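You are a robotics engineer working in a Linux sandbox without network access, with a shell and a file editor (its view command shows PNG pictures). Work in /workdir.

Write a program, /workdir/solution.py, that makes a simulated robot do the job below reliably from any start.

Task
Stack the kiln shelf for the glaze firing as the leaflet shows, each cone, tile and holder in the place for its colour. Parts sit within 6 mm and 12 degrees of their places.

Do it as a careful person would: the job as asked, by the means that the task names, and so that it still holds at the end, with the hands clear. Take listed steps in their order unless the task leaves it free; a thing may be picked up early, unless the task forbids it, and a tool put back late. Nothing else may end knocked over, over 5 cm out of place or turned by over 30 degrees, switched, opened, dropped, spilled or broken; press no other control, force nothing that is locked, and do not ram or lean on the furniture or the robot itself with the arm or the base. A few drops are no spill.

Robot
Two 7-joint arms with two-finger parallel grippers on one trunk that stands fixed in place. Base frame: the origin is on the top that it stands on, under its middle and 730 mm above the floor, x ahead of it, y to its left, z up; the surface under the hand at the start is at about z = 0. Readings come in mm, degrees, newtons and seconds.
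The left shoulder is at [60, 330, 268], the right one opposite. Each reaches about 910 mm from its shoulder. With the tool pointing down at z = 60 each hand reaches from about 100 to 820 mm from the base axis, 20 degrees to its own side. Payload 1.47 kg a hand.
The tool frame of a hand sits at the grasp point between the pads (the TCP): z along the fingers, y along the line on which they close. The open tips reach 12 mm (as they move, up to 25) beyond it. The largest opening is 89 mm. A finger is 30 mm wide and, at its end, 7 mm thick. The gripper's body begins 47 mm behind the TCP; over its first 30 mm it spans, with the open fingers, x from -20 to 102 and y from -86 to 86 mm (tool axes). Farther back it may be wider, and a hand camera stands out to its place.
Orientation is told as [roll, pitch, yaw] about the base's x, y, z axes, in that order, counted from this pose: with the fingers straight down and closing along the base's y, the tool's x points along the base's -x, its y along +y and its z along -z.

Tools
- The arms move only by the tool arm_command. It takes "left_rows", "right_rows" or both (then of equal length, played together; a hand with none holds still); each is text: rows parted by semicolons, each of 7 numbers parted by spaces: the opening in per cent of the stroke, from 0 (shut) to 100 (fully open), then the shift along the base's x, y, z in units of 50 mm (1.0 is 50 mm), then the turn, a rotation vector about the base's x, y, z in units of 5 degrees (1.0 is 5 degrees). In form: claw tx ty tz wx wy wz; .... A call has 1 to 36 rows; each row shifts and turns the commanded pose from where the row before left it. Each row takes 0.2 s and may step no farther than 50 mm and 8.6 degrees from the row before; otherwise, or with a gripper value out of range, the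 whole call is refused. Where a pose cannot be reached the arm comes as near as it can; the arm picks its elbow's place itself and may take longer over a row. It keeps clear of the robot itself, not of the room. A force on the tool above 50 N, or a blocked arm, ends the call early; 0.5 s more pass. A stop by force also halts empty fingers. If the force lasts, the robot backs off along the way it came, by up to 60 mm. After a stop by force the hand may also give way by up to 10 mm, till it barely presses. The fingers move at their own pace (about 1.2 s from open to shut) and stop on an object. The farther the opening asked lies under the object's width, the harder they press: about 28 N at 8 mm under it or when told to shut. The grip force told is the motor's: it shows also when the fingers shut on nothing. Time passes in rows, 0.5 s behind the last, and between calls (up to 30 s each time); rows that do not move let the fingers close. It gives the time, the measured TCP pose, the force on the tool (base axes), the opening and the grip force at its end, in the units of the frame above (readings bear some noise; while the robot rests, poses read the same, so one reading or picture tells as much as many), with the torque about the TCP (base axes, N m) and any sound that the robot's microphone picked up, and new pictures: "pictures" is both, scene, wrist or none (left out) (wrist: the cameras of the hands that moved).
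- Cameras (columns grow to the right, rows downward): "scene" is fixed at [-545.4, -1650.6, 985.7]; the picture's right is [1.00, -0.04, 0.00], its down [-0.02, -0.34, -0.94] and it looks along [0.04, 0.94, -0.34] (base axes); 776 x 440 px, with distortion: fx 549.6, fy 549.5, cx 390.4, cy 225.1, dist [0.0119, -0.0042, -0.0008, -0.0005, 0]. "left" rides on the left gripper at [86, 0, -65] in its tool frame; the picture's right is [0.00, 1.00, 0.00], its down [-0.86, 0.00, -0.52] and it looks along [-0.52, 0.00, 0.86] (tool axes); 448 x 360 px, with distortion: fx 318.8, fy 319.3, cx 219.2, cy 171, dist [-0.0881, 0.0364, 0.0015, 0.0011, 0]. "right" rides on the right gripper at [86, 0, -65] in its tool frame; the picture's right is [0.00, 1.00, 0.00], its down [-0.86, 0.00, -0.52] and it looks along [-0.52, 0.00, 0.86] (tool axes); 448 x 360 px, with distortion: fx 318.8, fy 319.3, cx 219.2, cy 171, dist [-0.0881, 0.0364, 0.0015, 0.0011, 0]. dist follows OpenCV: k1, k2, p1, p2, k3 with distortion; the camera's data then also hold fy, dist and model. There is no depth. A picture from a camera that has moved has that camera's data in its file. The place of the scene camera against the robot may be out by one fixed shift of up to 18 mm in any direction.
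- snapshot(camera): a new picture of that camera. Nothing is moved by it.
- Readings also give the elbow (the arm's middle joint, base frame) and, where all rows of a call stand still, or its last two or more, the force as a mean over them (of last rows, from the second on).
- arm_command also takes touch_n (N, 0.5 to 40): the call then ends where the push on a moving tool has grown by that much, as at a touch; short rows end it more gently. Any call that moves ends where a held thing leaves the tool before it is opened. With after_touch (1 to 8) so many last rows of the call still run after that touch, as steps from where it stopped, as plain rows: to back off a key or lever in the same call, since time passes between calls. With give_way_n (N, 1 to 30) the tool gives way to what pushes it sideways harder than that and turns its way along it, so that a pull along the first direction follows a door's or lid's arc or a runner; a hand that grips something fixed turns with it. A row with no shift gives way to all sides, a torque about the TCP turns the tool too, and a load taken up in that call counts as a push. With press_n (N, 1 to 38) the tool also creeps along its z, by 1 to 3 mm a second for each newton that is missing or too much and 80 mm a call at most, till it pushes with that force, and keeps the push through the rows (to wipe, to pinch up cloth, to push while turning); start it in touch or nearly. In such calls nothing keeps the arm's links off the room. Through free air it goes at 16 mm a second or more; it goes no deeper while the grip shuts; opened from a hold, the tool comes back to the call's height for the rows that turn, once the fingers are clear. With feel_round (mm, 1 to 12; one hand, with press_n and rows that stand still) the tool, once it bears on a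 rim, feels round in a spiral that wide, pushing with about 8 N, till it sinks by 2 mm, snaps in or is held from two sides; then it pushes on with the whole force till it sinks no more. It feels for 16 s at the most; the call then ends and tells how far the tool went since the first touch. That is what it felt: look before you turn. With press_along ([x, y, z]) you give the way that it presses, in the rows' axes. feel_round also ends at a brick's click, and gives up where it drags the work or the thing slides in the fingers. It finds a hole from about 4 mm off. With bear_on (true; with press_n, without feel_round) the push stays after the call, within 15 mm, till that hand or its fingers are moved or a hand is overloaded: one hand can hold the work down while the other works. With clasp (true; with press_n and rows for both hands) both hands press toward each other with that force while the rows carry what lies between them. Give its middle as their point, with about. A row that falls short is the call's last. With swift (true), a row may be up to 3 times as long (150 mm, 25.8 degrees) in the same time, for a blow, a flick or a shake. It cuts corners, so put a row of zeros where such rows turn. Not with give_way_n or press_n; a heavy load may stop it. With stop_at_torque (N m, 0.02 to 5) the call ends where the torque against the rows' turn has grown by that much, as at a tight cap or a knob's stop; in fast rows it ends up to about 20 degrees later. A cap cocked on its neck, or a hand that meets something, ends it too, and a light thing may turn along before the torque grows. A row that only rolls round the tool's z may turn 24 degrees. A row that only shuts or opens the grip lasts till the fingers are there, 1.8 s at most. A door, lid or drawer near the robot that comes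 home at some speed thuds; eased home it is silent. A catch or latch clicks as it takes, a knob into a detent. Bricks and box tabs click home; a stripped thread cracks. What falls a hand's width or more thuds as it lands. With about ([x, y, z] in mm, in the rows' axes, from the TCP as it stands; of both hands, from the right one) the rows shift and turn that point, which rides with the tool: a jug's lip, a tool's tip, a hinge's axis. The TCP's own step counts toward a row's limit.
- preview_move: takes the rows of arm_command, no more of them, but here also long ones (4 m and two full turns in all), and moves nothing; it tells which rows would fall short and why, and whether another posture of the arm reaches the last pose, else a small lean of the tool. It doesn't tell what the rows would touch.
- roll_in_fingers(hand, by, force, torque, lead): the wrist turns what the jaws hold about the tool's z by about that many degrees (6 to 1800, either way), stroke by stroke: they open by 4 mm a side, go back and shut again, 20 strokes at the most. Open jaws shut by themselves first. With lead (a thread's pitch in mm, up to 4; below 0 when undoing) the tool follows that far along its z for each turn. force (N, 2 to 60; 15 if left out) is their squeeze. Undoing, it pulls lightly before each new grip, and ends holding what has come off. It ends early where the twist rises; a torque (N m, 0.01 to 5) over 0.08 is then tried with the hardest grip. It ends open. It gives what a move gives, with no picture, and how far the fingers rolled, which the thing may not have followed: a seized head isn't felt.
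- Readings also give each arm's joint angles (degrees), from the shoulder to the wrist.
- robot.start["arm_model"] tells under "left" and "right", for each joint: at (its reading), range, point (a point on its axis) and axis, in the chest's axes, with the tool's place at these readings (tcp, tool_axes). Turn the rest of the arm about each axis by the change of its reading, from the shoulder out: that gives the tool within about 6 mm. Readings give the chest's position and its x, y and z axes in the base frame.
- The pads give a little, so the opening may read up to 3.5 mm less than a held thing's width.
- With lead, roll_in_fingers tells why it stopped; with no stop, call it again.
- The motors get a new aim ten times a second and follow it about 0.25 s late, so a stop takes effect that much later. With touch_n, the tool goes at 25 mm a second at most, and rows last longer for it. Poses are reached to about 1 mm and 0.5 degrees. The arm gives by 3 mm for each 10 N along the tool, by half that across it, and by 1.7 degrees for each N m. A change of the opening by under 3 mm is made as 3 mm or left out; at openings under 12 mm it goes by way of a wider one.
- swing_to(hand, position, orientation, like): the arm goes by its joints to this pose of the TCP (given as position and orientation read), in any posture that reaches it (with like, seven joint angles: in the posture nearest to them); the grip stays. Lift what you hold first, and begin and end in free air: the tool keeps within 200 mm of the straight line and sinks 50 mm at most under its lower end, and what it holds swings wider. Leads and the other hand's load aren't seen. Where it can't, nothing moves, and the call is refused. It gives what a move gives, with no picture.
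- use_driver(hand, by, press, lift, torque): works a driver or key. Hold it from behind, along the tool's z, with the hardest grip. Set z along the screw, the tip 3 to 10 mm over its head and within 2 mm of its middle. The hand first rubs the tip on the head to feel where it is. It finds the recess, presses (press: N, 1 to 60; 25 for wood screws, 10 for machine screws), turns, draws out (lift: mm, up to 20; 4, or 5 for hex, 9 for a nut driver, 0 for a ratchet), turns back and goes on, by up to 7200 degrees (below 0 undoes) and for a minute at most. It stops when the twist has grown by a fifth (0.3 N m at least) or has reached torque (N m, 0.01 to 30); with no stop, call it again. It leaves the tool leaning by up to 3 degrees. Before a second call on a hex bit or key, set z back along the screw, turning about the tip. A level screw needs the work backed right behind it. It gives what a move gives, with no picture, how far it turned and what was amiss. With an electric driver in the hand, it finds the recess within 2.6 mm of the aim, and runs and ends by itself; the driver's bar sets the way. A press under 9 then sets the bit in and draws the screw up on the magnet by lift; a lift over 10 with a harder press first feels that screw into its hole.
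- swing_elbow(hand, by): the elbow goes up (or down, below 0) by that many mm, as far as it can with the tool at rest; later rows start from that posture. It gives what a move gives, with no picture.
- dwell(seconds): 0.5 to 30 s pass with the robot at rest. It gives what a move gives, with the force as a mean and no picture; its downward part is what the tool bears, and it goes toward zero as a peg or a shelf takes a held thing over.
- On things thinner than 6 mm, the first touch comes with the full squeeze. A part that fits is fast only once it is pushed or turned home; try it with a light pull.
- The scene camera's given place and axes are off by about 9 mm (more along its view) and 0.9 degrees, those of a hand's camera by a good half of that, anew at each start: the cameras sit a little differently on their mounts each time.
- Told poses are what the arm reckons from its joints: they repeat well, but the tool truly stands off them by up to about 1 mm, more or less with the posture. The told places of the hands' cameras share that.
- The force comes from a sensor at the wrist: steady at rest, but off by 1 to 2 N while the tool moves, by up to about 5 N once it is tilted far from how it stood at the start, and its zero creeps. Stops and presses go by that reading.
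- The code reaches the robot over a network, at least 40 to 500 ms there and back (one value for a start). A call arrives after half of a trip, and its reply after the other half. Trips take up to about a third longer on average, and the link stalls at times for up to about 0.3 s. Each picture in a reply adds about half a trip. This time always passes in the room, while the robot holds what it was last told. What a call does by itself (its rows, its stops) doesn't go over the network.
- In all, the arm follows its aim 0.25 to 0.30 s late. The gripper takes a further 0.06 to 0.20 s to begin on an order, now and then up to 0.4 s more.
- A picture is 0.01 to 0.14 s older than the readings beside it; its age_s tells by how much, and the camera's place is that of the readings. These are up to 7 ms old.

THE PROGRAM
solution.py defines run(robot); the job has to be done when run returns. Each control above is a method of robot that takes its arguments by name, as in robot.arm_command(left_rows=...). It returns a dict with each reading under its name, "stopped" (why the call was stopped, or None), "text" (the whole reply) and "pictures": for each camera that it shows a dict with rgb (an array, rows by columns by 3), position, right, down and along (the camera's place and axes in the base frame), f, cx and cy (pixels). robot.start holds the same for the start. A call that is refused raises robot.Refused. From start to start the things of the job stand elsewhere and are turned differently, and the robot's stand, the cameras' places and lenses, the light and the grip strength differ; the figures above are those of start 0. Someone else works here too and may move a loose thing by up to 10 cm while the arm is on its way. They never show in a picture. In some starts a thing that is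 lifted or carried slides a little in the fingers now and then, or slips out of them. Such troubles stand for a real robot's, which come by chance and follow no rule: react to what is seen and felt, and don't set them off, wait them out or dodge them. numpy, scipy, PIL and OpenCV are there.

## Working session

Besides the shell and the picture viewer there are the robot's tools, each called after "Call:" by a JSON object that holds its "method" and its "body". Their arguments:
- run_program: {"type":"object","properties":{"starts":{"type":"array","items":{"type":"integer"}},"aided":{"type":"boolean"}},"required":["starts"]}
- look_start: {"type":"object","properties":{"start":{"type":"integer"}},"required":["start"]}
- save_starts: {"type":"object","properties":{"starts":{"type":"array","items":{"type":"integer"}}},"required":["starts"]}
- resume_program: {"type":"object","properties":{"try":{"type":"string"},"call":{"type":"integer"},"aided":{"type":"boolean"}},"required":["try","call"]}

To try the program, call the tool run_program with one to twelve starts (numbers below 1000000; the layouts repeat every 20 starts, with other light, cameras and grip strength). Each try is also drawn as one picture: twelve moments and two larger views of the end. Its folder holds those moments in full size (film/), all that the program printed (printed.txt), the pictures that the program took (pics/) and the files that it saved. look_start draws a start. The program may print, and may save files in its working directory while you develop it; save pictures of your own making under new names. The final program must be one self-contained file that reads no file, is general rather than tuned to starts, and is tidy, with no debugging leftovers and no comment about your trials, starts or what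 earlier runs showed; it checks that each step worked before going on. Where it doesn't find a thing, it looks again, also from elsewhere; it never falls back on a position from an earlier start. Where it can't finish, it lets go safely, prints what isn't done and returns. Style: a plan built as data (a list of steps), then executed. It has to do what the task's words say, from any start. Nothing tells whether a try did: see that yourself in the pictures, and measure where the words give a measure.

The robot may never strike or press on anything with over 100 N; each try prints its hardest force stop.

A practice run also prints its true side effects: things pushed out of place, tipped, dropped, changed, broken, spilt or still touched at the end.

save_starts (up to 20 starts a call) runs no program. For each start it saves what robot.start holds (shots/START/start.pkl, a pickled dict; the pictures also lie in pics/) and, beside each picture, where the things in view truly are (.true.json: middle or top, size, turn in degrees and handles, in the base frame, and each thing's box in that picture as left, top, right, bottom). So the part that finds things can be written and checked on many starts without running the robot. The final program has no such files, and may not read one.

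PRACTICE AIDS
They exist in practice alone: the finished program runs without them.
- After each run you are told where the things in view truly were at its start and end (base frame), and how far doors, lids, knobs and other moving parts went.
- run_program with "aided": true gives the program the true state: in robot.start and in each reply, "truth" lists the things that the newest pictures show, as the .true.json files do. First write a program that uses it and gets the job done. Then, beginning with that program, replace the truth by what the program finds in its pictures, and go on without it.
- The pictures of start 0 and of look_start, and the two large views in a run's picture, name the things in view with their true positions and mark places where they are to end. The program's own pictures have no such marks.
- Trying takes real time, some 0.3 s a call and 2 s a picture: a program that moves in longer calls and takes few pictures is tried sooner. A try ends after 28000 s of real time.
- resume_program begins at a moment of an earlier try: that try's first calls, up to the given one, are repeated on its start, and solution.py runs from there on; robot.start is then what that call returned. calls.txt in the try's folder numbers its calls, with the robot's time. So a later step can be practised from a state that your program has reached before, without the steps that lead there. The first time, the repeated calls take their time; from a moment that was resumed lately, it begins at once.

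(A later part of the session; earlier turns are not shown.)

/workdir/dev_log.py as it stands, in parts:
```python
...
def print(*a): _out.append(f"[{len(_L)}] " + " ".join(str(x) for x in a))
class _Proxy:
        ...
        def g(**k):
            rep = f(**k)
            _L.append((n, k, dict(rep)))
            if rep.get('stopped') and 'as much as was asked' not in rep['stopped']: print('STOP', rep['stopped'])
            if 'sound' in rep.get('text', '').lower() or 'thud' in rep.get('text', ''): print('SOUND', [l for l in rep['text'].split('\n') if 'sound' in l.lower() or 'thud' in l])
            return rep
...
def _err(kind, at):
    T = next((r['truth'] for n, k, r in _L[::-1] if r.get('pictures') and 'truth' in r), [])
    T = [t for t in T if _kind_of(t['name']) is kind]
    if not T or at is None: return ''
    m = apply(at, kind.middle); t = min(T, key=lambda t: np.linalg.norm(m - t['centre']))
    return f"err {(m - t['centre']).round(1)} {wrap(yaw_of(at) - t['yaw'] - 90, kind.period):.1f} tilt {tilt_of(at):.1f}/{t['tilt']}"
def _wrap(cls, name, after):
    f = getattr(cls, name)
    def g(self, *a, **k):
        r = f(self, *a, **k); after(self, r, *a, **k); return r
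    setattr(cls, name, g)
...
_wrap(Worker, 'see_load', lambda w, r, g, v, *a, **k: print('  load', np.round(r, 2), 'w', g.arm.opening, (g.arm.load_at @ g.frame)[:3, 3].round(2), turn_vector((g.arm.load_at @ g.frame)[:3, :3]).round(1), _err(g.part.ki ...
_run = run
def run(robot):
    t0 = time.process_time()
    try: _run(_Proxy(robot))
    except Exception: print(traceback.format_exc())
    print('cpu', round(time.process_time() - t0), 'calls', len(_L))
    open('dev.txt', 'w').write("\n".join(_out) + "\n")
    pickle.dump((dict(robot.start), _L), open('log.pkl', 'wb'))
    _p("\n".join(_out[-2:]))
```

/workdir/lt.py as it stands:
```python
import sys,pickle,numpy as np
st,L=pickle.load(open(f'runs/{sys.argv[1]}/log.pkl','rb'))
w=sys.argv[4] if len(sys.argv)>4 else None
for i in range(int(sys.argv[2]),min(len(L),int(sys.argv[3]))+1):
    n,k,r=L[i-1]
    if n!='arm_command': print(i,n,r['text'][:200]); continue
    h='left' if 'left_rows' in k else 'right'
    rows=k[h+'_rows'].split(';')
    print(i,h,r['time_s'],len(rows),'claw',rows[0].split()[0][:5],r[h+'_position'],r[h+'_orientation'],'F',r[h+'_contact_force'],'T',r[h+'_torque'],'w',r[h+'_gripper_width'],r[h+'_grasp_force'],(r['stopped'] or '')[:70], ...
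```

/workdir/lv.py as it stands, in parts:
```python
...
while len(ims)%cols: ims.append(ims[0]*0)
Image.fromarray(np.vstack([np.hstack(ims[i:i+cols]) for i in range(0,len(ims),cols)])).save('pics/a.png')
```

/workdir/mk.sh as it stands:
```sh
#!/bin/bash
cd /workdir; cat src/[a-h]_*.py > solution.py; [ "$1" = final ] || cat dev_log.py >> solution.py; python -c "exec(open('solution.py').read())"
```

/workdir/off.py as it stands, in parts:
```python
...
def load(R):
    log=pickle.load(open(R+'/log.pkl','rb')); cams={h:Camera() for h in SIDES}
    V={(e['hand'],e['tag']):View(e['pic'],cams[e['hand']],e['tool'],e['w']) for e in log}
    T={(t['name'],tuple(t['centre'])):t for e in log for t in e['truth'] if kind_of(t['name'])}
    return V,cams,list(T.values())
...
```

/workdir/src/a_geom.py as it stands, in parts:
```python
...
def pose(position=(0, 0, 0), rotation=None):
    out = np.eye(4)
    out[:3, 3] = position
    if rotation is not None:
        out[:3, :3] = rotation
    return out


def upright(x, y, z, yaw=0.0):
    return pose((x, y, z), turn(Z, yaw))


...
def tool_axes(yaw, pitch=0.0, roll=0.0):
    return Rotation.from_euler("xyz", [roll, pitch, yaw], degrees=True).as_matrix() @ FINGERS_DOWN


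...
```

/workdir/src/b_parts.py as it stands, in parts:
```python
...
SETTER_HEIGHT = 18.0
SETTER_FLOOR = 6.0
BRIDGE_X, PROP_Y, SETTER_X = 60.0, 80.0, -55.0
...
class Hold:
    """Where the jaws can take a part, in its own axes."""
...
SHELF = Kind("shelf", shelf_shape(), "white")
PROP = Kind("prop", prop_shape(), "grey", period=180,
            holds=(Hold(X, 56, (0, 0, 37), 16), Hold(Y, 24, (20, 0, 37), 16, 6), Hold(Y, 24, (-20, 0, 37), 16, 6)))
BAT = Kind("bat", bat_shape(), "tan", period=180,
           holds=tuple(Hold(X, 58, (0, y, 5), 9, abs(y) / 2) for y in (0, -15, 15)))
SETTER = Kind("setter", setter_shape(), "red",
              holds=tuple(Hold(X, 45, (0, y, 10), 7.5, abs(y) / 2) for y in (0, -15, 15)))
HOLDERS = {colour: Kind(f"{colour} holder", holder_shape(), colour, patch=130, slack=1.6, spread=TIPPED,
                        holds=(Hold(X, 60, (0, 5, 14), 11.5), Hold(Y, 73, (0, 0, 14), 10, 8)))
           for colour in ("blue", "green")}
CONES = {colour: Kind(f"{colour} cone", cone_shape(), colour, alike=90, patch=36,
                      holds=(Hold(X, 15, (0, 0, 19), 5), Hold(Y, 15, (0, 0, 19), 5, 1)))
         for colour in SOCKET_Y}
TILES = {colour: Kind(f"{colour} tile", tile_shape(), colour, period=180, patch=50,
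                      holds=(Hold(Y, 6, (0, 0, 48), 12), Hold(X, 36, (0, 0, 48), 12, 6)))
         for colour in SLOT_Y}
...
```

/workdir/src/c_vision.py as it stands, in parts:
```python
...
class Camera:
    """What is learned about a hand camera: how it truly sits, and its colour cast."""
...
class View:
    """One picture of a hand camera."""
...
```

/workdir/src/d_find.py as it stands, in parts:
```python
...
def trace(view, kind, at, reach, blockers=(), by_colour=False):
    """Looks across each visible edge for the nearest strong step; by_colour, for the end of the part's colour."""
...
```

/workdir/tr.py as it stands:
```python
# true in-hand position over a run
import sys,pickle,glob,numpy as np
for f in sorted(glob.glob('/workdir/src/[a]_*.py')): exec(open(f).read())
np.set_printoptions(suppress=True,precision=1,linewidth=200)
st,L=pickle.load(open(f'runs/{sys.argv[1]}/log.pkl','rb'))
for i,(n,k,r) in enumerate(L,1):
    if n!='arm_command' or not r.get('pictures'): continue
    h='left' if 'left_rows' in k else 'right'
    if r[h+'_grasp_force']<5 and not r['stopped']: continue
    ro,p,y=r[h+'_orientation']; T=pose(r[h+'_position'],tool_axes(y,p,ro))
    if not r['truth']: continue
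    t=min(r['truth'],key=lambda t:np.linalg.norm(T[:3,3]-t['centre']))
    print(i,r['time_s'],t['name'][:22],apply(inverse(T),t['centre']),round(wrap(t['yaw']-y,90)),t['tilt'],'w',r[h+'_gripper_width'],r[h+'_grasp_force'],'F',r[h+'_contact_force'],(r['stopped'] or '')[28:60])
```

```bash
cd /workdir && sed -n 12,95p runs/011_start0/dev.txt | cut -c1-200; python tr.py 011_start0 | head -30; wc -l solution.py
```

```text
[18] GRIP prop left w 56 yaw 84 lean 0 z 42.7 open 76.0 76.0 cost 0.7
[20]   confirm prop True 0.76 err [-1.  -0.7 -0.5] 0.2 tilt 0.0/0
[24]   load 0.81 w 56.1 [-0.34  0.9   0.05] [-0.  -0.2  0. ] err [-1.   0.3  0.3] 0.5 tilt 0.1/0
[25]   load 0.85 w 56.1 [-0.24  1.09  0.07] [-0.  -0.2  0. ] err [-0.6  0.1  0.3] -0.1 tilt 0.3/0
[30]   confirm prop True 0.8 err [-1.2 -0.8 -0.5] -0.2 tilt 0.0/0
[31] GRIP prop left w 56 yaw 72 lean 0 z 42.7 open 76.0 76.0 cost 0.0
[32]   confirm prop True 0.83 err [-0.8 -0.4 -0.5] 0.3 tilt 0.0/0
[36]   load 0.85 w 56.1 [0.05 0.81 0.15] [0.  0.2 0. ] err [-0.5  0.1 -0.7] 0.2 tilt 0.1/0
[38]   load 0.83 w 56.1 [-1.04 -0.14  0.15] [0.  0.3 0. ] err [ 0.1 -0.3 -0.6] 0.2 tilt 0.3/0
[43]   confirm prop True 0.75 err [ 0.1 -0.2 -0.5] 0.3 tilt 0.0/0
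[44] GRIP blue holder left w 60 yaw -166 lean 0 z 23.4 open 80.0 80.0 cost 2.1
[45]   confirm blue holder True 0.74 err [-0.5 -0.2  0.2] -1.0 tilt 0.0/0
[49]   load 0.0 w 59.7 [-1.41  0.31  0.08] [-0.   0.5  0. ] err [-1.9 -0.3 -0.1] -1.1 tilt 0.2/0
[50]   load 0.0 w 59.1 [-2.03  1.14  0.11] [-0.  -1.4  0.1] err [-0.7  4.8  2.9] -0.1 tilt 2.1/1
[55]   confirm blue holder True 0.52 err [-1.3  2.8  0.1] -0.1 tilt 0.0/0
[56] GRIP bat left w 58 yaw -90 lean 0 z 17.3 open 78.0 78.0 cost 0.0
[57]   confirm bat True 0.77 err [-0.9 -0.5 -0. ] -0.0 tilt 0.0/0
[61]   load 0.83 w 58.1 [-0.5  -0.39  0.67] [ 0.  -0.3 -0. ] err [-1.  -0.5 -0.7] -0.2 tilt 0.5/0
[62]   load 0.89 w 58.1 [-0.53  0.69  0.81] [ 0.  -0.3  0.1] err [-0.7  1.5 -0.9] -0.4 tilt 0.2/0
[67]   confirm bat True 0.69 err [-0.6  0.  -0. ] -0.4 tilt 0.0/0
[68] GRIP green holder left w 73 yaw 14 lean 0 z 21.7 open 88.9 88.9 cost 10.9
[69]   confirm green holder True 0.81 err [-0.4  0.3  0.1] 0.3 tilt 0.0/0
[73]   load 0.32 w 73.3 [-0.63  0.19 -0.48] [ 0.   0.5 -0. ] err [ 0.1  0.3 -0.7] 0.3 tilt 1.0/0
[74]   load 0.79 w 73.3 [-2.    0.94 -0.52] [ 0.   0.3 -0. ] err [-1.1 -0.4  0. ] -0.1 tilt 0.2/1
[79]   confirm green holder True 0.81 err [-1.8 -0.5  0.1] -0.2 tilt 0.0/0
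[80] GRIP setter left w 45 yaw 94 lean 0 z 25.9 open 65.0 65.0 cost 1.2
[81]   confirm setter True 0.92 err [-1.1 -0.4 -0. ] -0.2 tilt 0.0/0
[85]   load 0.9 w 44.9 [0.28 0.88 0.05] [0.  0.2 0.1] err [-0.5 -0.2 -0.1] -0.2 tilt 0.1/0
[86]   load 0.96 w 44.9 [0.55 0.92 0.12] [0.  0.3 0. ] err [-0.5 -0.5 -0.3] 0.2 tilt 0.4/0
[91]   confirm setter True 0.88 err [-1.2 -0.5 -0. ] 0.2 tilt 0.0/0
[93] GRIP yellow cone left w 15 yaw 92 lean 0 z 39.1 open 35.0 35.0 cost 2.0
[94]   confirm yellow cone True 0.75 err [-0.9 -0.4  0. ] 1.8 tilt 0.0/0
[98]   load 0.6 w 14.9 [-1.09  0.87 -0.34] [ 0.   0.4 -0. ] err [-0.8  0.8 -0.2] -0.3 tilt 0.2/0
[99]   load 0.59 w 14.9 [-1.38  0.92 -0.36] [ 0.   1.2 -0. ] err [-1.   0.3 -0.2] 0.1 tilt 0.5/0
[99]    off [ 0.61 -0.91  5.16] [-0.4 -0.2 -0.2] 23.64
[100]   load 0.57 w 14.9 [-1.29  0.97 -0.37] [ 0.   1.6 -0. ] err [-1.1  1.1  0.2] 0.1 tilt 0.2/1
[100]    off [ 0.28 -0.7  -0.47] [-0.1 -0.2 -0.1] 23.69
[101]   load 0.57 w 14.9 [-1.51  0.91 -0.4 ] [ 0.   1.8 -0. ] err [-1.2  1.1  0.3] 0.1 tilt 0.3/2
[101]    off [ 0.2  -0.7  -0.37] [ 0.2 -0.2 -0.1] 23.64
[103]    short 3.93 stopped in row 12 (left hand): the force on the tool changed by as much as was asked; the commanded pose now lies on the row's line, as far along as the tool got [-0.2, 0.1, 0.3]
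[104]   load 0.56 w 14.9 [-1.84  1.   -0.44] [ 0.   1.8 -0.1] err [-0.9  0.8 -0.1] 0.1 tilt 0.2/2
[104]    off [ 0.38 -0.08  0.15] [ 0.1 -0.2 -0.1] 23.77
[105]    short 3.65 stopped in row 12 (left hand): the force on the tool changed by as much as was asked; the commanded pose now lies on the row's line, as far along as the tool got [-0.1, 0.1, 0.5]
[106]   load 0.55 w 14.9 [-1.36  1.19 -0.44] [ 0.   1.7 -0.1] err [-1.3  1.2  0. ] 0.2 tilt 0.4/1
[106]    off [ 0.06 -0.11  0.35] [-0.3  0.3 -0.1] 23.66
[107]    short 3.65 stopped in row 12 (left hand): the force on the tool changed by as much as was asked; the commanded pose now lies on the row's line, as far along as the tool got [0.1, 0.1, 0.4]
[108]   load 0.57 w 14.9 [-1.72  1.07 -0.47] [ 0.   1.8 -0.1] err [-1.6  1.4 -0.1] -0.4 tilt 0.3/2
[108]    off [0.11 0.2  0.08] [ 0.1 -0.3  0.3] 23.87
[109]    short 3.58 stopped in row 12 (left hand): the force on the tool changed by as much as was asked; the commanded pose now lies on the row's line, as far along as the tool got [0.0, 0.3, 0.4]
[110]   load 0.57 w 14.9 [-1.66  0.75 -0.49] [-0.   1.8 -0.1] err [-0.9  1.3  0.7] 0.2 tilt 0.2/2
[110]    off [-0.15  1.84 -0.09] [0.  0.2 0.1] 23.75
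[111]   load 0.56 w 14.9 [-1.24  0.87 -0.5 ] [-0.   1.7 -0.1] err [-0.9  0.8  0.8] 0.2 tilt 0.3/2
[111]    off [0.   0.62 0.02] [0.1 0.2 0.1] 23.74
[112]   load 0.56 w 14.9 [-1.08  0.87 -0.51] [-0.   1.6 -0.1] err [-0.9  0.7  0.8] 0.2 tilt 0.3/2
[112]    off [-0.04  0.56  0.11] [0.2 0.2 0.1] 23.66
[114]    short 3.7 stopped in row 12 (left hand): the force on the tool changed by as much as was asked; the commanded pose now lies on the row's line, as far along as the tool got [0.0, 0.3, 0.5]
[115]   load 0.57 w 14.9 [-1.13  1.06 -0.53] [-0.   1.5 -0.1] err [-1.3  0.8  0.8] 0.2 tilt 0.3/1
[115]    off [-0.58  0.13  0.18] [-0.2  0.2 -0.2] 23.6
[116]   load 0.56 w 14.9 [-1.25  0.97 -0.56] [-0.   1.5 -0.1] err [-1.3  0.9  0.7] 0.2 tilt 0.3/1
[116]    off [-0.63  0.21  0.09] [-0.2  0.2 -0.2] 23.62
[117]   load 0.57 w 14.9 [-1.14  0.97 -0.57] [-0.   1.5 -0.2] err [-1.3  0.9  0.7] 0.3 tilt 0.3/1
[117]    off [-0.63  0.23  0.1 ] [-0.2  0.2 -0.2] 23.62
[119]    short 3.8 stopped in row 11 (left hand): the force on the tool changed by as much as was asked; the commanded pose now lies on the row's line, as far along as the tool got [0.0, 0.2, 0.4]
[120]   load 0.55 w 14.9 [-1.23  1.24 -0.6 ] [-0.1  1.5 -0.2] err [-1.5  0.1  0.2] 0.3 tilt 0.4/1
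[120]    off [0.53 0.56 0.55] [ 0.2 -0.3 -0.1] 23.7
[121]   load 0.55 w 14.9 [-1.17  1.27 -0.61] [-0.1  1.6 -0.2] err [-1.5  0.2  0.2] 0.3 tilt 0.4/1
[121]    off [0.47 0.62 0.48] [ 0.2 -0.3 -0.1] 23.68
[122]   load 0.57 w 14.9 [-1.06  1.27 -0.63] [-0.1  1.6 -0.2] err [-1.5  0.1  0.2] 0.3 tilt 0.4/1
[122]    off [0.45 0.6  0.5 ] [ 0.2 -0.3 -0.1] 23.67
[124]    short 4.0 stopped in row 12 (left hand): the force on the tool changed by as much as was asked; the commanded pose now lies on the row's line, as far along as the tool got [0.0, 0.2, 0.6]
[125]   load 0.56 w 14.9 [-1.1   1.22 -0.65] [-0.1  1.6 -0.2] err [-0.6  0.8  0. ] 0.3 tilt 0.2/1
[125]    off [-1.01 -0.51  0.31] [ 0.2  0.2 -0.1] 23.7
[126]   load 0.56 w 14.9 [-1.05  1.17 -0.67] [-0.1  1.5 -0.2] err [-1.6  0.8  1.1] 0.3 tilt 0.3/1
[126]    off [0.12 0.25 0.45] [ 0.3  0.2 -0.1] 23.67
[127]    short 3.85 stopped in row 11 (left hand): the force on the tool changed by as much as was asked; the commanded pose now lies on the row's line, as far along as the tool got [0.2, 0.0, 0.4]
[128]   load 0.58 w 14.9 [-0.86  0.96 -0.68] [-0.1  1.4 -0.2] err [-0.8  0.2  0.2] 0.4 tilt 0.4/1
[128]    off [0.04 0.34 0.62] [ 0.2 -0.3  0.1] 23.6
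[129]    short 4.02 stopped in row 12 (left hand): the force on the tool changed by as much as was asked; the commanded pose now lies on the row's line, as far along as the tool got [0.0, 0.2, 0.4]
[130] it does not go in
[139] search yellow cone None None
[158] search yellow cone None None
[158] Traceback (most recent call last):
  File "solution.py", line 1265, in run
    worker.insert(grip, step)
24 88.8 kiln prop [-0.2 -0.2 15.6] 0 0 w 56.1 27.3 F [0.1, -0.1, -1.4] 
25 93.8 kiln prop [-0.2  0.5 15.6] 0 0 w 56.1 27.2 F [-0.1, -0.3, -1.1] 
27 97.1 kiln prop [-0.5 -0.2 14.9] 0 0 w 56.1 27.3 F [-0.4, -0.1, 0.3] : the force on the tool changed 
36 113.7 kiln prop [ 0.   0.3 14.7] 0 0 w 56.1 27.4 F [0.0, 0.0, -1.3] 
38 122.7 kiln prop [-0.7 -0.2 14.8] 0 0 w 56.1 27.3 F [-0.2, -0.3, -1.0] 
40 126.0 kiln prop [-0.5  0.6 14.8] 0 0 w 56.1 27.3 F [0.1, 0.1, 0.2] : the force on the tool changed 
49 143.3 unfired blue phone hol [5.5 0.4 3.2] 1 0 w 59.7 24.6 F [-0.1, -0.2, -1.1] 
50 149.4 unfired blue phone hol [7.7 0.4 6.3] 0 1 w 59.1 23.8 F [0.0, 0.0, -0.6] 
52 152.1 unfired blue phone hol [ 7.7 -0.2  7. ] 0 2 w 59.1 24.2 F [-0.2, 0.2, 0.5] : the force on the tool changed 
61 171.9 narrow kiln bat [-0.1  0.6 12.3] 0 0 w 58.1 27.3 F [-0.1, 0.1, -2.1] 
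62 180.0 narrow kiln bat [ 0.9 -0.  12.2] 0 0 w 58.1 27.6 F [-0.2, 0.0, -2.1] 
64 183.5 narrow kiln bat [ 0.   0.3 12.6] 0 0 w 58.1 27.4 F [-0.2, 0.0, -1.9] : the force on the tool changed 
73 200.1 unfired green phone ho [-0.5 -0.1  0.4] 0 0 w 73.3 27.3 F [0.0, -0.1, -1.0] 
74 207.6 unfired green phone ho [-0.9  0.5  1.1] 0 1 w 73.3 27.3 F [-0.1, 0.0, -0.7] 
76 210.8 unfired green phone ho [0.  0.3 0.6] 0 1 w 73.3 27.5 F [-0.3, 0.1, 0.7] : the force on the tool changed 
85 226.9 test setter [ 0.2  0.4 16.9] 0 0 w 44.9 22.5 F [0.0, 0.0, -2.2] 
86 230.2 test setter [ 0.2  0.4 16.7] 0 0 w 44.9 22.6 F [0.0, 0.0, -2.1] 
88 233.5 test setter [ 0.4 -0.3 16.7] 0 0 w 44.9 23.0 F [-0.2, 0.0, -2.1] : the force on the tool changed 
98 250.8 yellow witness cone [-0.3  0.1  5.5] 0 0 w 14.9 28.1 F [-0.2, 0.1, -0.2] 
99 255.1 yellow witness cone [-0.9 -0.1  5.5] 0 0 w 14.9 27.7 F [-0.2, 0.1, 0.0] 
100 256.6 yellow witness cone [-0.  -0.2  5.9] 0 1 w 14.9 27.7 F [-0.2, 0.1, -0.1] 
101 257.8 yellow witness cone [-0.2 -0.3  5.9] 0 2 w 14.9 28.1 F [-0.1, 0.2, -0.2] 
102 259.1 yellow witness cone [-0.2  0.   6. ] 0 2 w 14.9 28.1 F [0.0, 0.1, -0.1] 
103 262.2 yellow witness cone [-0.5 -0.2  6.2] 0 2 w 14.9 28.1 F [-0.2, 0.1, 0.3] ): the force on the tool changed
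104 264.0 yellow witness cone [-0.8  0.1  5.5] 0 2 w 14.9 27.9 F [-0.2, 0.0, -0.3] 
105 267.4 yellow witness cone [-0.7 -0.4  6. ] 0 2 w 14.9 28.3 F [-0.1, 0.1, 0.5] ): the force on the tool changed
106 269.2 yellow witness cone [ 0.  -0.1  5.6] 0 1 w 14.9 27.7 F [-0.1, -0.1, -0.4] 
107 272.4 yellow witness cone [-0.2 -0.4  5.9] 0 1 w 14.9 28.1 F [0.1, 0.1, 0.4] ): the force on the tool changed
108 274.2 yellow witness cone [-0.1 -0.5  5.5] 0 2 w 14.9 27.9 F [-0.1, 0.1, -0.2] 
109 277.4 yellow witness cone [-0.8  0.1  6. ] 0 2 w 14.9 27.9 F [0.0, 0.3, 0.4] ): the force on the tool changed
1328 solution.py
```

```bash
cd /workdir && python - <<'EOF'
s=open('src/b_parts.py').read()
s=s.replace("SETTER_FLOOR = 6.0","SETTER_FLOOR = 9.0").replace("Hold(X, 15, (0, 0, 19), 5), Hold(Y, 15, (0, 0, 19), 5, 1)","Hold(X, 15, (0, 0, 18), 6), Hold(Y, 15, (0, 0, 18), 6, 1)")
open('src/b_parts.py','w').write(s)
s=open('dev_log.py').read()
s=s.replace("_run = run\n","""_W = []; _E = []
_wrap(Worker, '__init__', lambda w, r, *a: _W.append(w))
_wrap(Worker, 'confirm', lambda w, r, part, views, *a: _E.append((len(_L), part.kind.name, part.pose.copy())))
_wrap(Worker, 'search', lambda w, r, part, *a: part.pose is not None and _E.append((len(_L), part.kind.name, part.pose.copy())))
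_wrap(Worker, 'see_load', lambda w, r, g, v, *a, **k: _E.append((len(_L), g.part.kind.name, v.tool @ g.arm.load_at)))
_run = run
""").replace("    _p(\"\\n\".join(_out[-2:]))","    pickle.dump(({a.name: (a.camera.mount, a.camera.cast) for a in _W[0].arms}, _E), open('est.pkl', 'wb'))\n    _p(\"\\n\".join(_out[-2:])[-300:])")
open('dev_log.py','w').write(s)
EOF
cat > rl.py <<'EOF'
import glob,pickle,time,sys
import numpy as np
np.set_printoptions(suppress=True,precision=2,linewidth=200)
exec(''.join(open(f).read() for f in sorted(glob.glob('/workdir/src/[a-h]_*.py'))))
from PIL import Image
KINDS={k.name:k for k in [SHELF,PROP,BAT,SETTER,*HOLDERS.values(),*CONES.values(),*TILES.values()]}
def kind_of(n):
    for w, k in (('prop', PROP), ('bat', BAT), ('setter', SETTER), ('shelf', SHELF)):
        if w in n: return k
    for D, k in ((HOLDERS, 'holder'), (CONES, 'cone'), (TILES, 'tile')):
        if k in n: return ([v for c, v in D.items() if c in n] + [None])[0]
def true_pose(t):
    k=kind_of(t['name']); return upright(*t['centre'],t['yaw']+90)@pose(-k.middle)
class Run:
    def __init__(s,R):
        s.start,s.L=pickle.load(open(f'/workdir/runs/{R}/log.pkl','rb'))
        c,s.E=pickle.load(open(f'/workdir/runs/{R}/est.pkl','rb'))
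        s.cams={h:Camera(*v) for h,v in c.items()}
    def view(s,i):
        while not s.L[i-1][2].get('pictures'): i-=1
        r=s.L[i-1][2]; h=list(r['pictures'])[0]; ro,p,y=r[h+'_orientation']
        v=View(r['pictures'][h],s.cams[h],pose(r[h+'_position'],tool_axes(y,p,ro)),r[h+'_gripper_width']); v.truth=r.get('truth',[]); v.i=i
        return v
    def est(s,i): return [(KINDS[n],p) for j,n,p in s.E if j==i]
def true(v,kind): return [true_pose(t) for t in v.truth if kind_of(t['name']) is kind]
def draw(view,items,k=2,blockers=()):
    im=cv2.resize(view.rgb.astype('u1'),None,fx=k,fy=k,interpolation=cv2.INTER_CUBIC)
    for kind,at in items:
        t=trace(view,kind,at,2,blockers)
        if t is None: continue
        for p,f,o in zip(t.pixels,t.found,t.offsets):
            cv2.circle(im,tuple(int(round(v)) for v in (p+.5)*k-.5),1,(0,255,0) if f and abs(o)<kind.slack*t.zoom else (255,0,0),-1)
    cv2.putText(im,str(view.i),(3,14),0,0.5,(255,0,255),1)
    return im
def montage(ims,cols,out='pics/a.png'):
    ims=list(ims)
    while len(ims)%cols: ims.append(ims[0]*0)
    Image.fromarray(np.vstack([np.hstack(ims[i:i+cols]) for i in range(0,len(ims),cols)])).save(out)
if __name__=='__main__':
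    R=Run(sys.argv[1])
    montage([draw(R.view(int(i)),R.est(int(i)),float(sys.argv[3])) for i in sys.argv[4:]],int(sys.argv[2]))
EOF
./mk.sh
```

```text
(no output)
```

Call:
{"method": "run_program", "body": {"starts": [0,1,2,3], "aided": true}}

```text
start 0: the program ran to its end; ended at 422 s after 179 calls; force stops 0; side effects: none; picture: runs/012_start0/film.png
truly, at the start (base frame, mm): kiln prop middle [383.0, 340.0, 40.0], turned -96.0 degrees; kiln prop middle [380.0, 214.0, 40.0], turned -108.0 degrees; narrow kiln bat middle [463.0, 240.0, 27.0], turned -90.0 degrees; pink witness cone middle [238.0, -180.0, 45.0], turned -90.0 degrees; yellow witness cone middle [238.0, -240.0, 45.0], turned -90.0 degrees; white witness cone middle [238.0, -120.0, 45.0], turned -90.0 degrees; pale blue glaze tile middle [318.0, -215.0, 42.0], turned -90.0 degrees; unfired blue phone holder middle [418.0, -162.0, 32.0], turned 14.0 degrees; pale green glaze tile middle [318.0, -145.0, 42.0], turned -90.0 degrees; unfired green phone holder middle [504.0, -27.0, 32.0], turned 104.0 degrees; glaze load leaflet middle [628.0, 295.0, 133.0], turned -90.0 degrees; marked kiln shelf middle [353.0, 25.0, 18.0], turned -90.0 degrees; kiln load ware board middle [353.0, 25.0, 11.0], turned -90.0 degrees
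truly, at the end (base frame, mm): kiln prop middle [413.0, -55.0, 52.0], turned -90.0 degrees; kiln prop middle [414.0, 105.0, 52.0], turned 90.0 degrees; narrow kiln bat middle [414.0, 24.0, 84.0], turned 90.0 degrees; test setter middle [298.0, 23.0, 33.0], turned -90.0 degrees; pink witness cone middle [298.0, 91.0, 66.0], turned -90.0 degrees; yellow witness cone middle [298.0, 60.0, 66.0], turned -90.0 degrees; white witness cone middle [299.0, 29.0, 66.0], turned -90.0 degrees; pale blue glaze tile middle [265.0, -163.0, 15.0], turned -138.0 degrees; unfired blue phone holder middle [411.0, 25.0, 44.0], turned -90.0 degrees; pale green glaze tile middle [318.0, -145.0, 42.0], turned -90.0 degrees; unfired green phone holder middle [414.0, 24.0, 109.0], turned -90.0 degrees; marked kiln shelf middle [353.0, 25.0, 18.0], turned -90.0 degrees
ver()
    ~~~~~~~~~~~~~~^^
  File "solution.py", line 1201, in recover
    self.find(part, near)
    ~~~~~~~~~^^^^^^^^^^^^
  File "solution.py", line 1097, in find
    raise Trouble(f"the {part.kind.name} is not to be seen")
<run_path>.Trouble: the blue tile is not to be seen

[179] cpu 30 calls 179

start 1: the program ran to its end; ended at 410 s after 169 calls; force stops 0; side effects: none; picture: runs/012_start1/film.png
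truly, at the start (base frame, mm): kiln prop middle [340.0, 168.0, 40.0], turned -64.0 degrees; kiln prop middle [341.0, 307.0, 40.0], turned -106.0 degrees; narrow kiln bat middle [463.0, 240.0, 27.0], turned -90.0 degrees; test setter middle [204.0, 1.0, 21.0], turned -81.0 degrees; pale blue glaze tile middle [318.0, -215.0, 42.0], turned -90.0 degrees; unfired blue phone holder middle [428.0, -136.0, 32.0], turned -90.0 degrees; pale green glaze tile middle [318.0, -145.0, 42.0], turned -90.0 degrees; unfired green phone holder middle [461.0, -231.0, 32.0], turned -77.0 degrees; marked kiln shelf middle [353.0, 25.0, 18.0], turned -90.0 degrees; kiln load ware board middle [353.0, 25.0, 11.0], turned -90.0 degrees; glaze load leaflet middle [628.0, 295.0, 133.0], turned -90.0 degrees
truly, at the end (base frame, mm): kiln prop middle [411.0, 106.0, 52.0], turned -90.0 degrees; kiln prop middle [413.0, -55.0, 52.0], turned -90.0 degrees; narrow kiln bat middle [414.0, 25.0, 84.0], turned 90.0 degrees; test setter middle [297.0, 25.0, 33.0], turned -90.0 degrees; pink witness cone middle [297.0, 92.0, 66.0], turned -90.0 degrees; yellow witness cone middle [298.0, 61.0, 66.0], turned -90.0 degrees; white witness cone middle [297.0, 30.0, 66.0], turned -90.0 degrees; pale blue glaze tile middle [297.0, -5.0, 61.0], turned 90.0 degrees; unfired blue phone holder middle [414.0, 27.0, 44.0], turned -90.0 degrees; pale green glaze tile middle [298.0, -39.0, 61.0], turned 90.0 degrees; unfired green phone holder middle [413.0, 27.0, 109.0], turned -89.0 degrees; stout former middle [428.0, -649.0, 21.0], turned -90.0 degrees; former rest middle [428.0, -670.0, 6.0], turned -90.0 degrees; black tray middle [238.0, -725.0, 15.0], turned -90.0 degrees
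[168]   confirm green tile True 0.86 err [-1.9  0.2  1.1] -0.2 tilt 0.0/0
[169] cpu 26 calls 169

start 2: the program ran to its end; ended at 150 s after 123 calls; force stops 0; side effects: none; picture: runs/012_start2/film.png
truly, at the start (base frame, mm): kiln prop middle [378.0, 195.0, 40.0], turned -139.0 degrees; kiln prop middle [386.0, 80.0, 40.0], turned -174.0 degrees; narrow kiln bat middle [463.0, 140.0, 27.0], turned -90.0 degrees; test setter middle [197.0, 132.0, 21.0], turned -76.0 degrees; pink witness cone middle [238.0, -280.0, 45.0], turned -90.0 degrees; yellow witness cone middle [238.0, -340.0, 45.0], turned -90.0 degrees; white witness cone middle [238.0, -220.0, 45.0], turned -90.0 degrees; pale blue glaze tile middle [318.0, -315.0, 42.0], turned -90.0 degrees; unfired blue phone holder middle [492.0, -259.0, 32.0], turned -103.0 degrees; pale green glaze tile middle [318.0, -245.0, 42.0], turned -90.0 degrees; unfired green phone holder middle [526.0, -112.0, 29.0], turned 100.0 degrees; marked kiln shelf middle [353.0, -75.0, 18.0], turned -90.0 degrees; kiln load ware board middle [353.0, -75.0, 11.0], turned -90.0 degrees; glaze load leaflet middle [628.0, 195.0, 133.0], turned -90.0 degrees
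truly, at the end (base frame, mm): kiln prop middle [413.0, 5.0, 52.0], turned -90.0 degrees; kiln prop middle [413.0, -155.0, 52.0], turned 90.0 degrees; narrow kiln bat middle [463.0, 140.0, 27.0], turned -90.0 degrees; test setter middle [197.0, 132.0, 21.0], turned -76.0 degrees; pink witness cone middle [238.0, -280.0, 45.0], turned -90.0 degrees; yellow witness cone middle [238.0, -340.0, 45.0], turned -90.0 degrees; white witness cone middle [238.0, -220.0, 45.0], turned -90.0 degrees; pale blue glaze tile middle [318.0, -315.0, 42.0], turned -90.0 degrees; unfired blue phone holder middle [492.0, -259.0, 32.0], turned -103.0 degrees; pale green glaze tile middle [318.0, -245.0, 42.0], turned -90.0 degrees; unfired green phone holder middle [526.0, -112.0, 29.0], turned 100.0 degrees; stout former middle [428.0, -749.0, 21.0], turned -90.0 degrees
[122] no way to take the blue holder to its place
[123] cpu 17 calls 123

start 3: the program ran to its end; ended at 245 s after 326 calls; force stops 0; side effects: none; picture: runs/012_start3/film.png
truly, at the start (base frame, mm): kiln prop middle [302.0, 173.0, 40.0], turned 41.0 degrees; kiln prop middle [290.0, 273.0, 40.0], turned 68.0 degrees; narrow kiln bat middle [413.0, 190.0, 27.0], turned -90.0 degrees; test setter middle [145.0, 188.0, 21.0], turned -134.0 degrees; pink witness cone middle [188.0, -230.0, 45.0], turned -90.0 degrees; yellow witness cone middle [188.0, -290.0, 45.0], turned -90.0 degrees; white witness cone middle [188.0, -170.0, 45.0], turned -90.0 degrees; pale blue glaze tile middle [268.0, -265.0, 42.0], turned -90.0 degrees; unfired blue phone holder middle [378.0, -186.0, 32.0], turned -90.0 degrees; pale green glaze tile middle [268.0, -195.0, 42.0], turned -90.0 degrees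; unfired green phone holder middle [474.0, -86.0, 30.0], turned 95.0 degrees; glaze load leaflet middle [579.0, 217.0, 133.0], turned -90.0 degrees; marked kiln shelf middle [303.0, -25.0, 18.0], turned -90.0 degrees; kiln load ware board middle [303.0, -25.0, 11.0], turned -90.0 degrees
truly, at the end (base frame, mm): kiln prop middle [364.0, 54.0, 52.0], turned 90.0 degrees; kiln prop middle [364.0, -105.0, 52.0], turned 90.0 degrees; narrow kiln bat middle [363.0, -24.0, 84.0], turned 90.0 degrees; test setter middle [145.0, 188.0, 21.0], turned -134.0 degrees; pink witness cone middle [188.0, -230.0, 45.0], turned -90.0 degrees; yellow witness cone middle [188.0, -290.0, 45.0], turned -90.0 degrees; white witness cone middle [188.0, -170.0, 45.0], turned -90.0 degrees; pale blue glaze tile middle [268.0, -265.0, 42.0], turned -90.0 degrees; unfired blue phone holder middle [364.0, -25.0, 44.0], turned -90.0 degrees; pale green glaze tile middle [268.0, -195.0, 42.0], turned -90.0 degrees; unfired green phone holder middle [362.0, -24.0, 109.0], turned -90.0 degrees; stout former middle [378.0, -699.0, 21.0], turned -90.0 degrees; former rest middle [378.0, -720.0, 6.0], turned -90.0 degrees
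[325] no way to take the setter to its place
[326] cpu 23 calls 326
```

```bash
cd /workdir && python tr.py 012_start0 | cut -c1-150; tail -32 runs/012_start0/dev.txt | head -16 | cut -c1-160; python lt.py 012_start2 42 50 | cut -c1-330;  python lt.py 012_start3 85 105 | cut -c1-330 | tail -8; python - <<'EOF'
import pickle
for R,i in (('012_start2',50),('012_start3',120)):
    st,L=pickle.load(open(f'/workdir/runs/{R}/log.pkl','rb'))
    for j in range(i,i+3): print(L[j][2]['text'])
EOF
```

```text
24 90.5 kiln prop [ 0.6 -0.  14.9] 0 0 w 56.1 28.0 F [-0.1, 0.0, -1.3] 
25 95.4 kiln prop [ 0.8 -0.2 14.9] 0 0 w 56.1 27.9 F [-0.1, -0.2, -0.8] 
27 98.7 kiln prop [ 0.4  0.4 14.6] 0 0 w 56.1 27.3 F [0.2, -0.5, 0.3] : the force on the tool changed 
36 115.6 kiln prop [-0.2 -0.4 15.7] 0 0 w 56.1 27.5 F [-0.1, 0.0, -1.4] 
38 124.9 kiln prop [-1.3  0.4 15.8] 0 0 w 56.1 27.8 F [-0.2, -0.2, -1.0] 
40 128.2 kiln prop [-1.   0.5 15.2] 0 0 w 56.1 27.9 F [-0.3, 0.1, 0.5] : the force on the tool changed 
49 145.8 unfired blue phone hol [5.7 0.1 3.1] 1 0 w 59.7 24.4 F [-0.1, 0.0, -0.9] 
50 151.7 unfired blue phone hol [ 5.8 -0.2  3. ] 1 2 w 59.7 25.2 F [-0.1, 0.1, -0.6] 
52 154.8 unfired blue phone hol [5.2 0.4 3.5] 0 2 w 59.7 24.6 F [-0.2, 0.3, 0.6] : the force on the tool changed 
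61 174.8 narrow kiln bat [-0.3  0.5 12.6] 0 0 w 58.1 27.0 F [-0.1, 0.0, -2.2] 
62 182.9 narrow kiln bat [-0.4  0.5 12.6] 1 1 w 58.1 27.8 F [0.1, 0.0, -1.8] 
64 186.2 narrow kiln bat [-1.1 -0.4 12.5] 1 0 w 58.1 27.9 F [0.1, 0.2, -1.3] : the force on the tool changed 
73 203.2 unfired green phone ho [-0.9 -0.4  1.6] 0 0 w 73.3 28.1 F [-0.2, 0.1, -0.9] 
74 210.7 unfired green phone ho [-0.5  0.3  1.7] 0 1 w 73.3 27.9 F [-0.2, -0.1, -0.7] 
76 213.6 unfired green phone ho [-1.4  0.8  4. ] 0 3 w 73.3 27.2 F [-0.4, 0.2, 0.6] : the force on the tool changed 
85 230.3 test setter [-0.1  0.1 16.8] 0 0 w 44.9 27.6 F [0.1, 0.1, -2.2] 
86 233.7 test setter [ 0.1  0.5 17.4] 0 0 w 44.9 27.6 F [0.0, -0.1, -2.0] 
88 237.0 test setter [-0.3 -0.2 17.5] 0 0 w 44.9 27.7 F [-0.1, 0.2, -1.6] : the force on the tool changed 
98 254.1 yellow witness cone [-0.4 -0.2  3.6] 0 0 w 15.2 20.7 F [-0.2, 0.0, -0.2] 
99 258.4 yellow witness cone [-0.7  0.4  3.3] 0 0 w 15.2 20.6 F [-0.2, 0.1, -0.1] 
100 259.9 yellow witness cone [-0.2 -0.5  3.7] 0 1 w 15.2 19.9 F [-0.2, 0.0, 0.0] 
101 261.8 yellow witness cone [-0.4 -0.4  3.3] 0 1 w 15.2 20.5 F [-0.4, 0.3, 0.2] : the force on the tool changed 
102 263.2 yellow witness cone [0.1 0.6 3.2] 0 1 w 15.2 20.3 F [0.0, 0.0, -0.2] 
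103 264.6 yellow witness cone [-0.1 -0.3  3.3] 0 1 w 15.2 20.0 F [0.0, 0.2, -0.3] 
104 265.9 yellow witness cone [-0.1 -0.4  3.2] 0 1 w 15.2 20.4 F [-0.1, 0.1, -0.3] 
105 267.2 yellow witness cone [-0.2  0.7  3. ] 0 1 w 15.2 20.8 F [-0.2, 0.0, -0.3] 
106 270.4 yellow witness cone [-0.5  0.2  3.4] 0 1 w 15.2 20.6 F [-0.2, 0.1, 0.4] ): the force on the tool changed
116 288.5 pink witness cone [ 0.4 -0.3  3.5] 0 0 w 14.9 20.3 F [0.0, 0.1, -0.3] 
117 293.1 pink witness cone [ 0.7 -0.   3.5] 0 1 w 14.9 20.6 F [-0.2, 0.1, 0.0] 
118 294.5 pink witness cone [ 0.1 -0.3  3.6] 0 1 w 14.9 20.6 F [-0.1, 0.1, -0.2] 
119 296.0 pink witness cone [0.1 0.5 4.4] 0 1 w 14.9 20.3 F [0.0, 0.1, -0.1] 
120 299.2 pink witness cone [0.7 0.1 4.2] 0 1 w 14.9 20.4 F [0.1, 0.1, 0.5] ): the force on the tool changed
130 317.4 white witness cone [0.1 0.3 3.4] 0 0 w 14.9 27.7 F [0.2, 0.1, -0.4] 
131 321.2 white witness cone [-0.4  0.1  3.1] 0 0 w 14.9 27.6 F [-0.1, 0.3, -0.3] 
132 322.7 white witness cone [-0.4  0.1  3.3] 0 1 w 14.9 28.1 F [-0.1, 0.3, -0.2] 
133 325.9 white witness cone [-0.6 -0.6  3.2] 0 1 w 14.9 28.2 F [-0.2, 0.3, 0.4] ): the force on the tool changed
144 343.8 pale blue glaze tile [-0.5  0.  30.3] 0 0 w 5.9 27.6 F [0.1, 0.1, -0.5] 
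[179] search blue tile None None
[179] Traceback (most recent call last):
  File "solution.py", line 1265, in run
    worker.insert(grip, step)
    ~~~~~~~~~~~~~^^^^^^^^^^^^
  File "solution.py", line 1171, in insert
    self.travel(arm, shifted(goal(), (step.sunk + 8) * Z) @ inverse(arm.load_at), step=30, swivel=6, picture=True)
    ~~~~~~~~~~~^^^^^^^^^^^^^^^^^^^^^^^^^^^^^^^^^^^^^^^^^^^^^^^^^^^^^^^^^^^^^^^^^^^^^^^^^^^^^^^^^^^^^^^^^^^^^^^^^^^
  File "solution.py", line 1021, in travel
    arm.go(*self.way(arm, goal), **how)
    ~~~~~~^^^^^^^^^^^^^^^^^^^^^^^^^^^^^
  File "solution.py", line 848, in go
    raise Trouble(f"the {self.name} arm was stopped: {stopped}")
<run_path>.Trouble: the left arm was stopped: stopped in row 6 (left hand): the held thing left the tool; the commanded pose is now the measured one

During handling of the above exception, another exception occurred:
42 left 131.0 5 claw 100.0 [414.1, -15.0, 148.4] [0.0, 0.0, 90.2] F [-0.4, -0.3, -0.1] T [0.04, -0.06, -0.01] w 88.4 0.0  []
43 preview_move right hand would fall short: row 7, 8, 9 (row 7: the arm would meet the other arm; short by 25.0 mm and 2.0 degrees; no clear posture reaches the last pose from here; it does with the tool turned by [
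44 preview_move right hand would fall short: row 7, 8, 9 (row 7: the arm would meet the other arm; short by 25.0 mm and 2.0 degrees; no clear posture reaches the last pose from here; it does with the tool turned by [
45 preview_move right hand would fall short: row 7, 8, 9 (row 7: the arm would meet the other arm; short by 78.0 mm and 5.0 degrees; no clear posture reaches the last pose from here; it does with the tool turned by [
46 preview_move right hand would fall short: row 8 (row 8: the arm would meet the other arm; short by 34.0 mm and 0.0 degrees; another posture of the arm reaches the last pose)
47 preview_move right hand would fall short: row 8 (row 8: the arm would meet the other arm; short by 34.0 mm and 0.0 degrees; another posture of the arm reaches the last pose)
48 preview_move right hand would fall short: row 7, 8, 9 (row 7: the arm would meet the other arm; short by 78.0 mm and 5.0 degrees; no clear posture reaches the last pose from here; it does with the tool turned by [
49 preview_move left hand would fall short: row 1, 2, 3, 4, 5, 6 (row 1: joint 1 at its end (1 is at the shoulder); short by 24.0 mm and 1.0 degrees; another posture of the arm reaches the last pose)
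50 preview_move left hand would fall short: row 2, 3, 4, 5, 6, 7 (row 2: joint 1 at its end (1 is at the shoulder); short by 67.0 mm and 44.0 degrees; another posture of the arm reaches the last pose)
98 preview_move left hand would fall short: row 5, 6, 8 (row 5: joint 1, 2 at its end (1 is at the shoulder); short by 86.0 mm and 0.0 degrees; another posture of the arm reaches the last pose)
99 preview_move left hand would fall short: row 5, 6, 8 (row 5: the arm would meet the robot's body; short by 82.0 mm and 0.0 degrees; another posture of the arm reaches the last pose)
100 preview_move left hand would fall short: row 2, 3, 4, 6 (row 2: joint 1, 2 at its end (1 is at the shoulder); short by 16.0 mm and 2.0 degrees; another posture of the arm reaches the last pose)
101 preview_move left hand would fall short: row 3, 4, 6 (row 3: the arm would meet the robot's body; short by 82.0 mm and 0.0 degrees; another posture of the arm reaches the last pose)
102 preview_move left hand would fall short: row 5, 6, 7, 8, 9 (row 5: joint 1, 2 at its end (1 is at the shoulder); short by 21.0 mm and 16.0 degrees; another posture of the arm reaches the last pose)
103 preview_move right hand would fall short: row 4, 5, 6, 7, 8, 9, 10, 11, 12, 13 (row 4: the arm would meet the other arm; short by 108.0 mm and 26.0 degrees; another posture of the arm reaches the last pose)
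104 preview_move left hand would fall short: row 6, 7, 9 (row 6: the arm would meet the robot's body; short by 72.0 mm and 0.0 degrees; another posture of the arm reaches the last pose)
105 preview_move right hand would fall short: row 4, 5, 6, 7, 8 (row 4: the arm would meet the other arm; short by 55.0 mm and 1.0 degrees; another posture of the arm reaches the last pose)
left hand would fall short: row 2, 3, 4, 5 (row 2: joint 1 at its end (1 is at the shoulder); short by 123.0 mm and 9.0 degrees; another posture of the arm reaches the last pose)
right hand would fall short: row 8 (row 8: the arm would meet the other arm; short by 14.0 mm and 0.0 degrees; another posture of the arm reaches the last pose)
left hand would fall short: row 1, 2, 3, 4, 5, 6, 7, 8 (row 1: joint 1 at its end (1 is at the shoulder); short by 42.0 mm and 3.0 degrees; another posture of the arm reaches the last pose)
right hand would fall short: row 10 (row 10: the arm would meet the robot's body; short by 32.0 mm and 0.0 degrees; another posture of the arm reaches the last pose)
right hand would fall short: row 3, 4, 5, 6, 7, 8, 9, 10, 11 (row 3: the arm would meet the other arm; short by 41.0 mm and 2.0 degrees; no clear posture reaches the last pose from here; it does with the tool turned by [11.0, -10.0, 4.0] degrees about the base axes)
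right hand would fall short: row 4, 5, 6, 7, 8, 9, 10, 13, 15 (row 4: the arm would meet the other arm; short by 132.0 mm and 31.0 degrees; no clear posture reaches the last pose from here; it does with the tool turned by [21.0, -19.0, 9.0] degrees about the base axes)
```

```bash
cd /workdir && python - <<'EOF'
import pickle,numpy as np
np.set_printoptions(suppress=True,precision=2,linewidth=200)
st,L=pickle.load(open('/workdir/runs/012_start2/log.pkl','rb'))
for h in ('left','right'):
    for k,v in st['arm_model'][h].items(): print(h,k,np.array(v).round(2).tolist())
for i,(n,k,r) in enumerate(L[:43],1):
    if n=='arm_command':
        h='left' if 'left_rows' in k else 'right'
        print(i,h,r[h+'_position'],r[h+'_orientation'][2],r[h+'_joint angles'],r[h+'_elbow'])
EOF
python lt.py 012_start0 141 150 tile | cut -c1-300
```

```text
left at [39.96, -11.3, -0.72, 117.0, -0.13, 74.31, -140.69]
left range [[-175.0, 175.0], [-116.0, 118.0], [-175.0, 175.0], [-3.0, 181.0], [-175.0, 175.0], [-95.0, 178.0], [-175.0, 175.0]]
left point [[60.0, 330.0, 0.0], [60.0, 330.0, 0.0], [16.0, 366.9, 287.4], [55.9, 334.3, 297.6], [327.4, 112.4, 279.6], [327.4, 112.4, 279.6], [386.2, 64.2, 182.6]]
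left axis [[0.0, 0.0, -1.0], [0.64, 0.77, 0.0], [0.15, -0.13, -0.98], [0.63, 0.77, -0.0], [-0.75, 0.61, 0.27], [0.63, 0.77, -0.0], [0.0, 0.0, 1.0]]
141 left 337.9 2 claw 29.24 [317.5, -215.6, 108.8] [0.1, 0.0, 0.0] F [-0.1, 0.1, -0.1] T [-0.03, 0.0, 0.01] w 26.1 0.1  []
142 left 340.4 9 claw 29.24 [317.8, -215.5, 72.3] [0.1, 0.0, 0.0] F [0.0, 0.1, 0.1] T [-0.03, -0.01, 0.0] w 26.1 0.0  [([318.0, -215.0, 42.0], -90.0, 0), ([318.0, -145.0, 42.0], -90.0, 0)]
143 left 342.1 1 claw 0.000 [317.8, -215.6, 72.5] [0.1, 0.0, 0.0] F [0.1, 0.1, 0.2] T [-0.01, 0.01, 0.0] w 5.9 27.5  []
144 left 343.8 5 claw 0.000 [317.5, -216.1, 89.3] [0.1, 0.0, 0.0] F [0.1, 0.1, -0.5] T [-0.03, 0.03, -0.01] w 5.9 27.6  [([318.0, -216.0, 59.0], -90.0, 0), ([318.0, -145.0, 42.0], -90.0, 0)]
145 left 345.8 36 claw 0.000 [315.7, -202.1, 159.1] [0.0, -0.1, 11.7] F [-0.1, 0.3, -0.4] T [-0.04, -0.02, 0.0] w 0.0 22.6 stopped in row 6 (left hand): the held thing left the tool; the comman []
146 left 353.7 36 claw 0.000 [316.0, -202.1, 50.9] [0.0, -0.1, 11.6] F [0.3, -0.1, -0.4] T [0.0, 0.04, 0.01] w 0.0 22.7  []
147 left 355.1 14 claw 0.000 [316.1, -202.5, 46.4] [0.1, -0.1, 11.6] F [-0.3, 0.6, 0.8] T [-0.02, -0.01, 0.01] w 0.0 22.3 stopped in row 4 (left hand): the force on the tool changed by as much []
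148 left 356.7 1 claw 26.99 [316.2, -202.3, 47.1] [0.0, -0.1, 11.6] F [0.2, 1.0, 2.2] T [-0.03, -0.01, 0.01] w 23.8 0.1  []
149 left 358.0 2 claw 26.99 [315.6, -202.0, 126.7] [0.0, -0.1, 11.6] F [-0.2, -0.2, -0.1] T [0.02, -0.02, 0.0] w 24.1 0.0  []
150 preview_move right hand would fall short: row 2 (row 2: the arm would meet the other arm; short by 126.0 mm and 14.0 degrees; no clear posture reaches the last pose from here)Traceback (most recent call last):
  File "<stdin>", line 5, in <module>
numpy._core._exceptions._UFuncOutputCastingError: Cannot cast ufunc 'multiply' output from dtype('float64') to dtype('bool') with casting rule 'same_kind'
```

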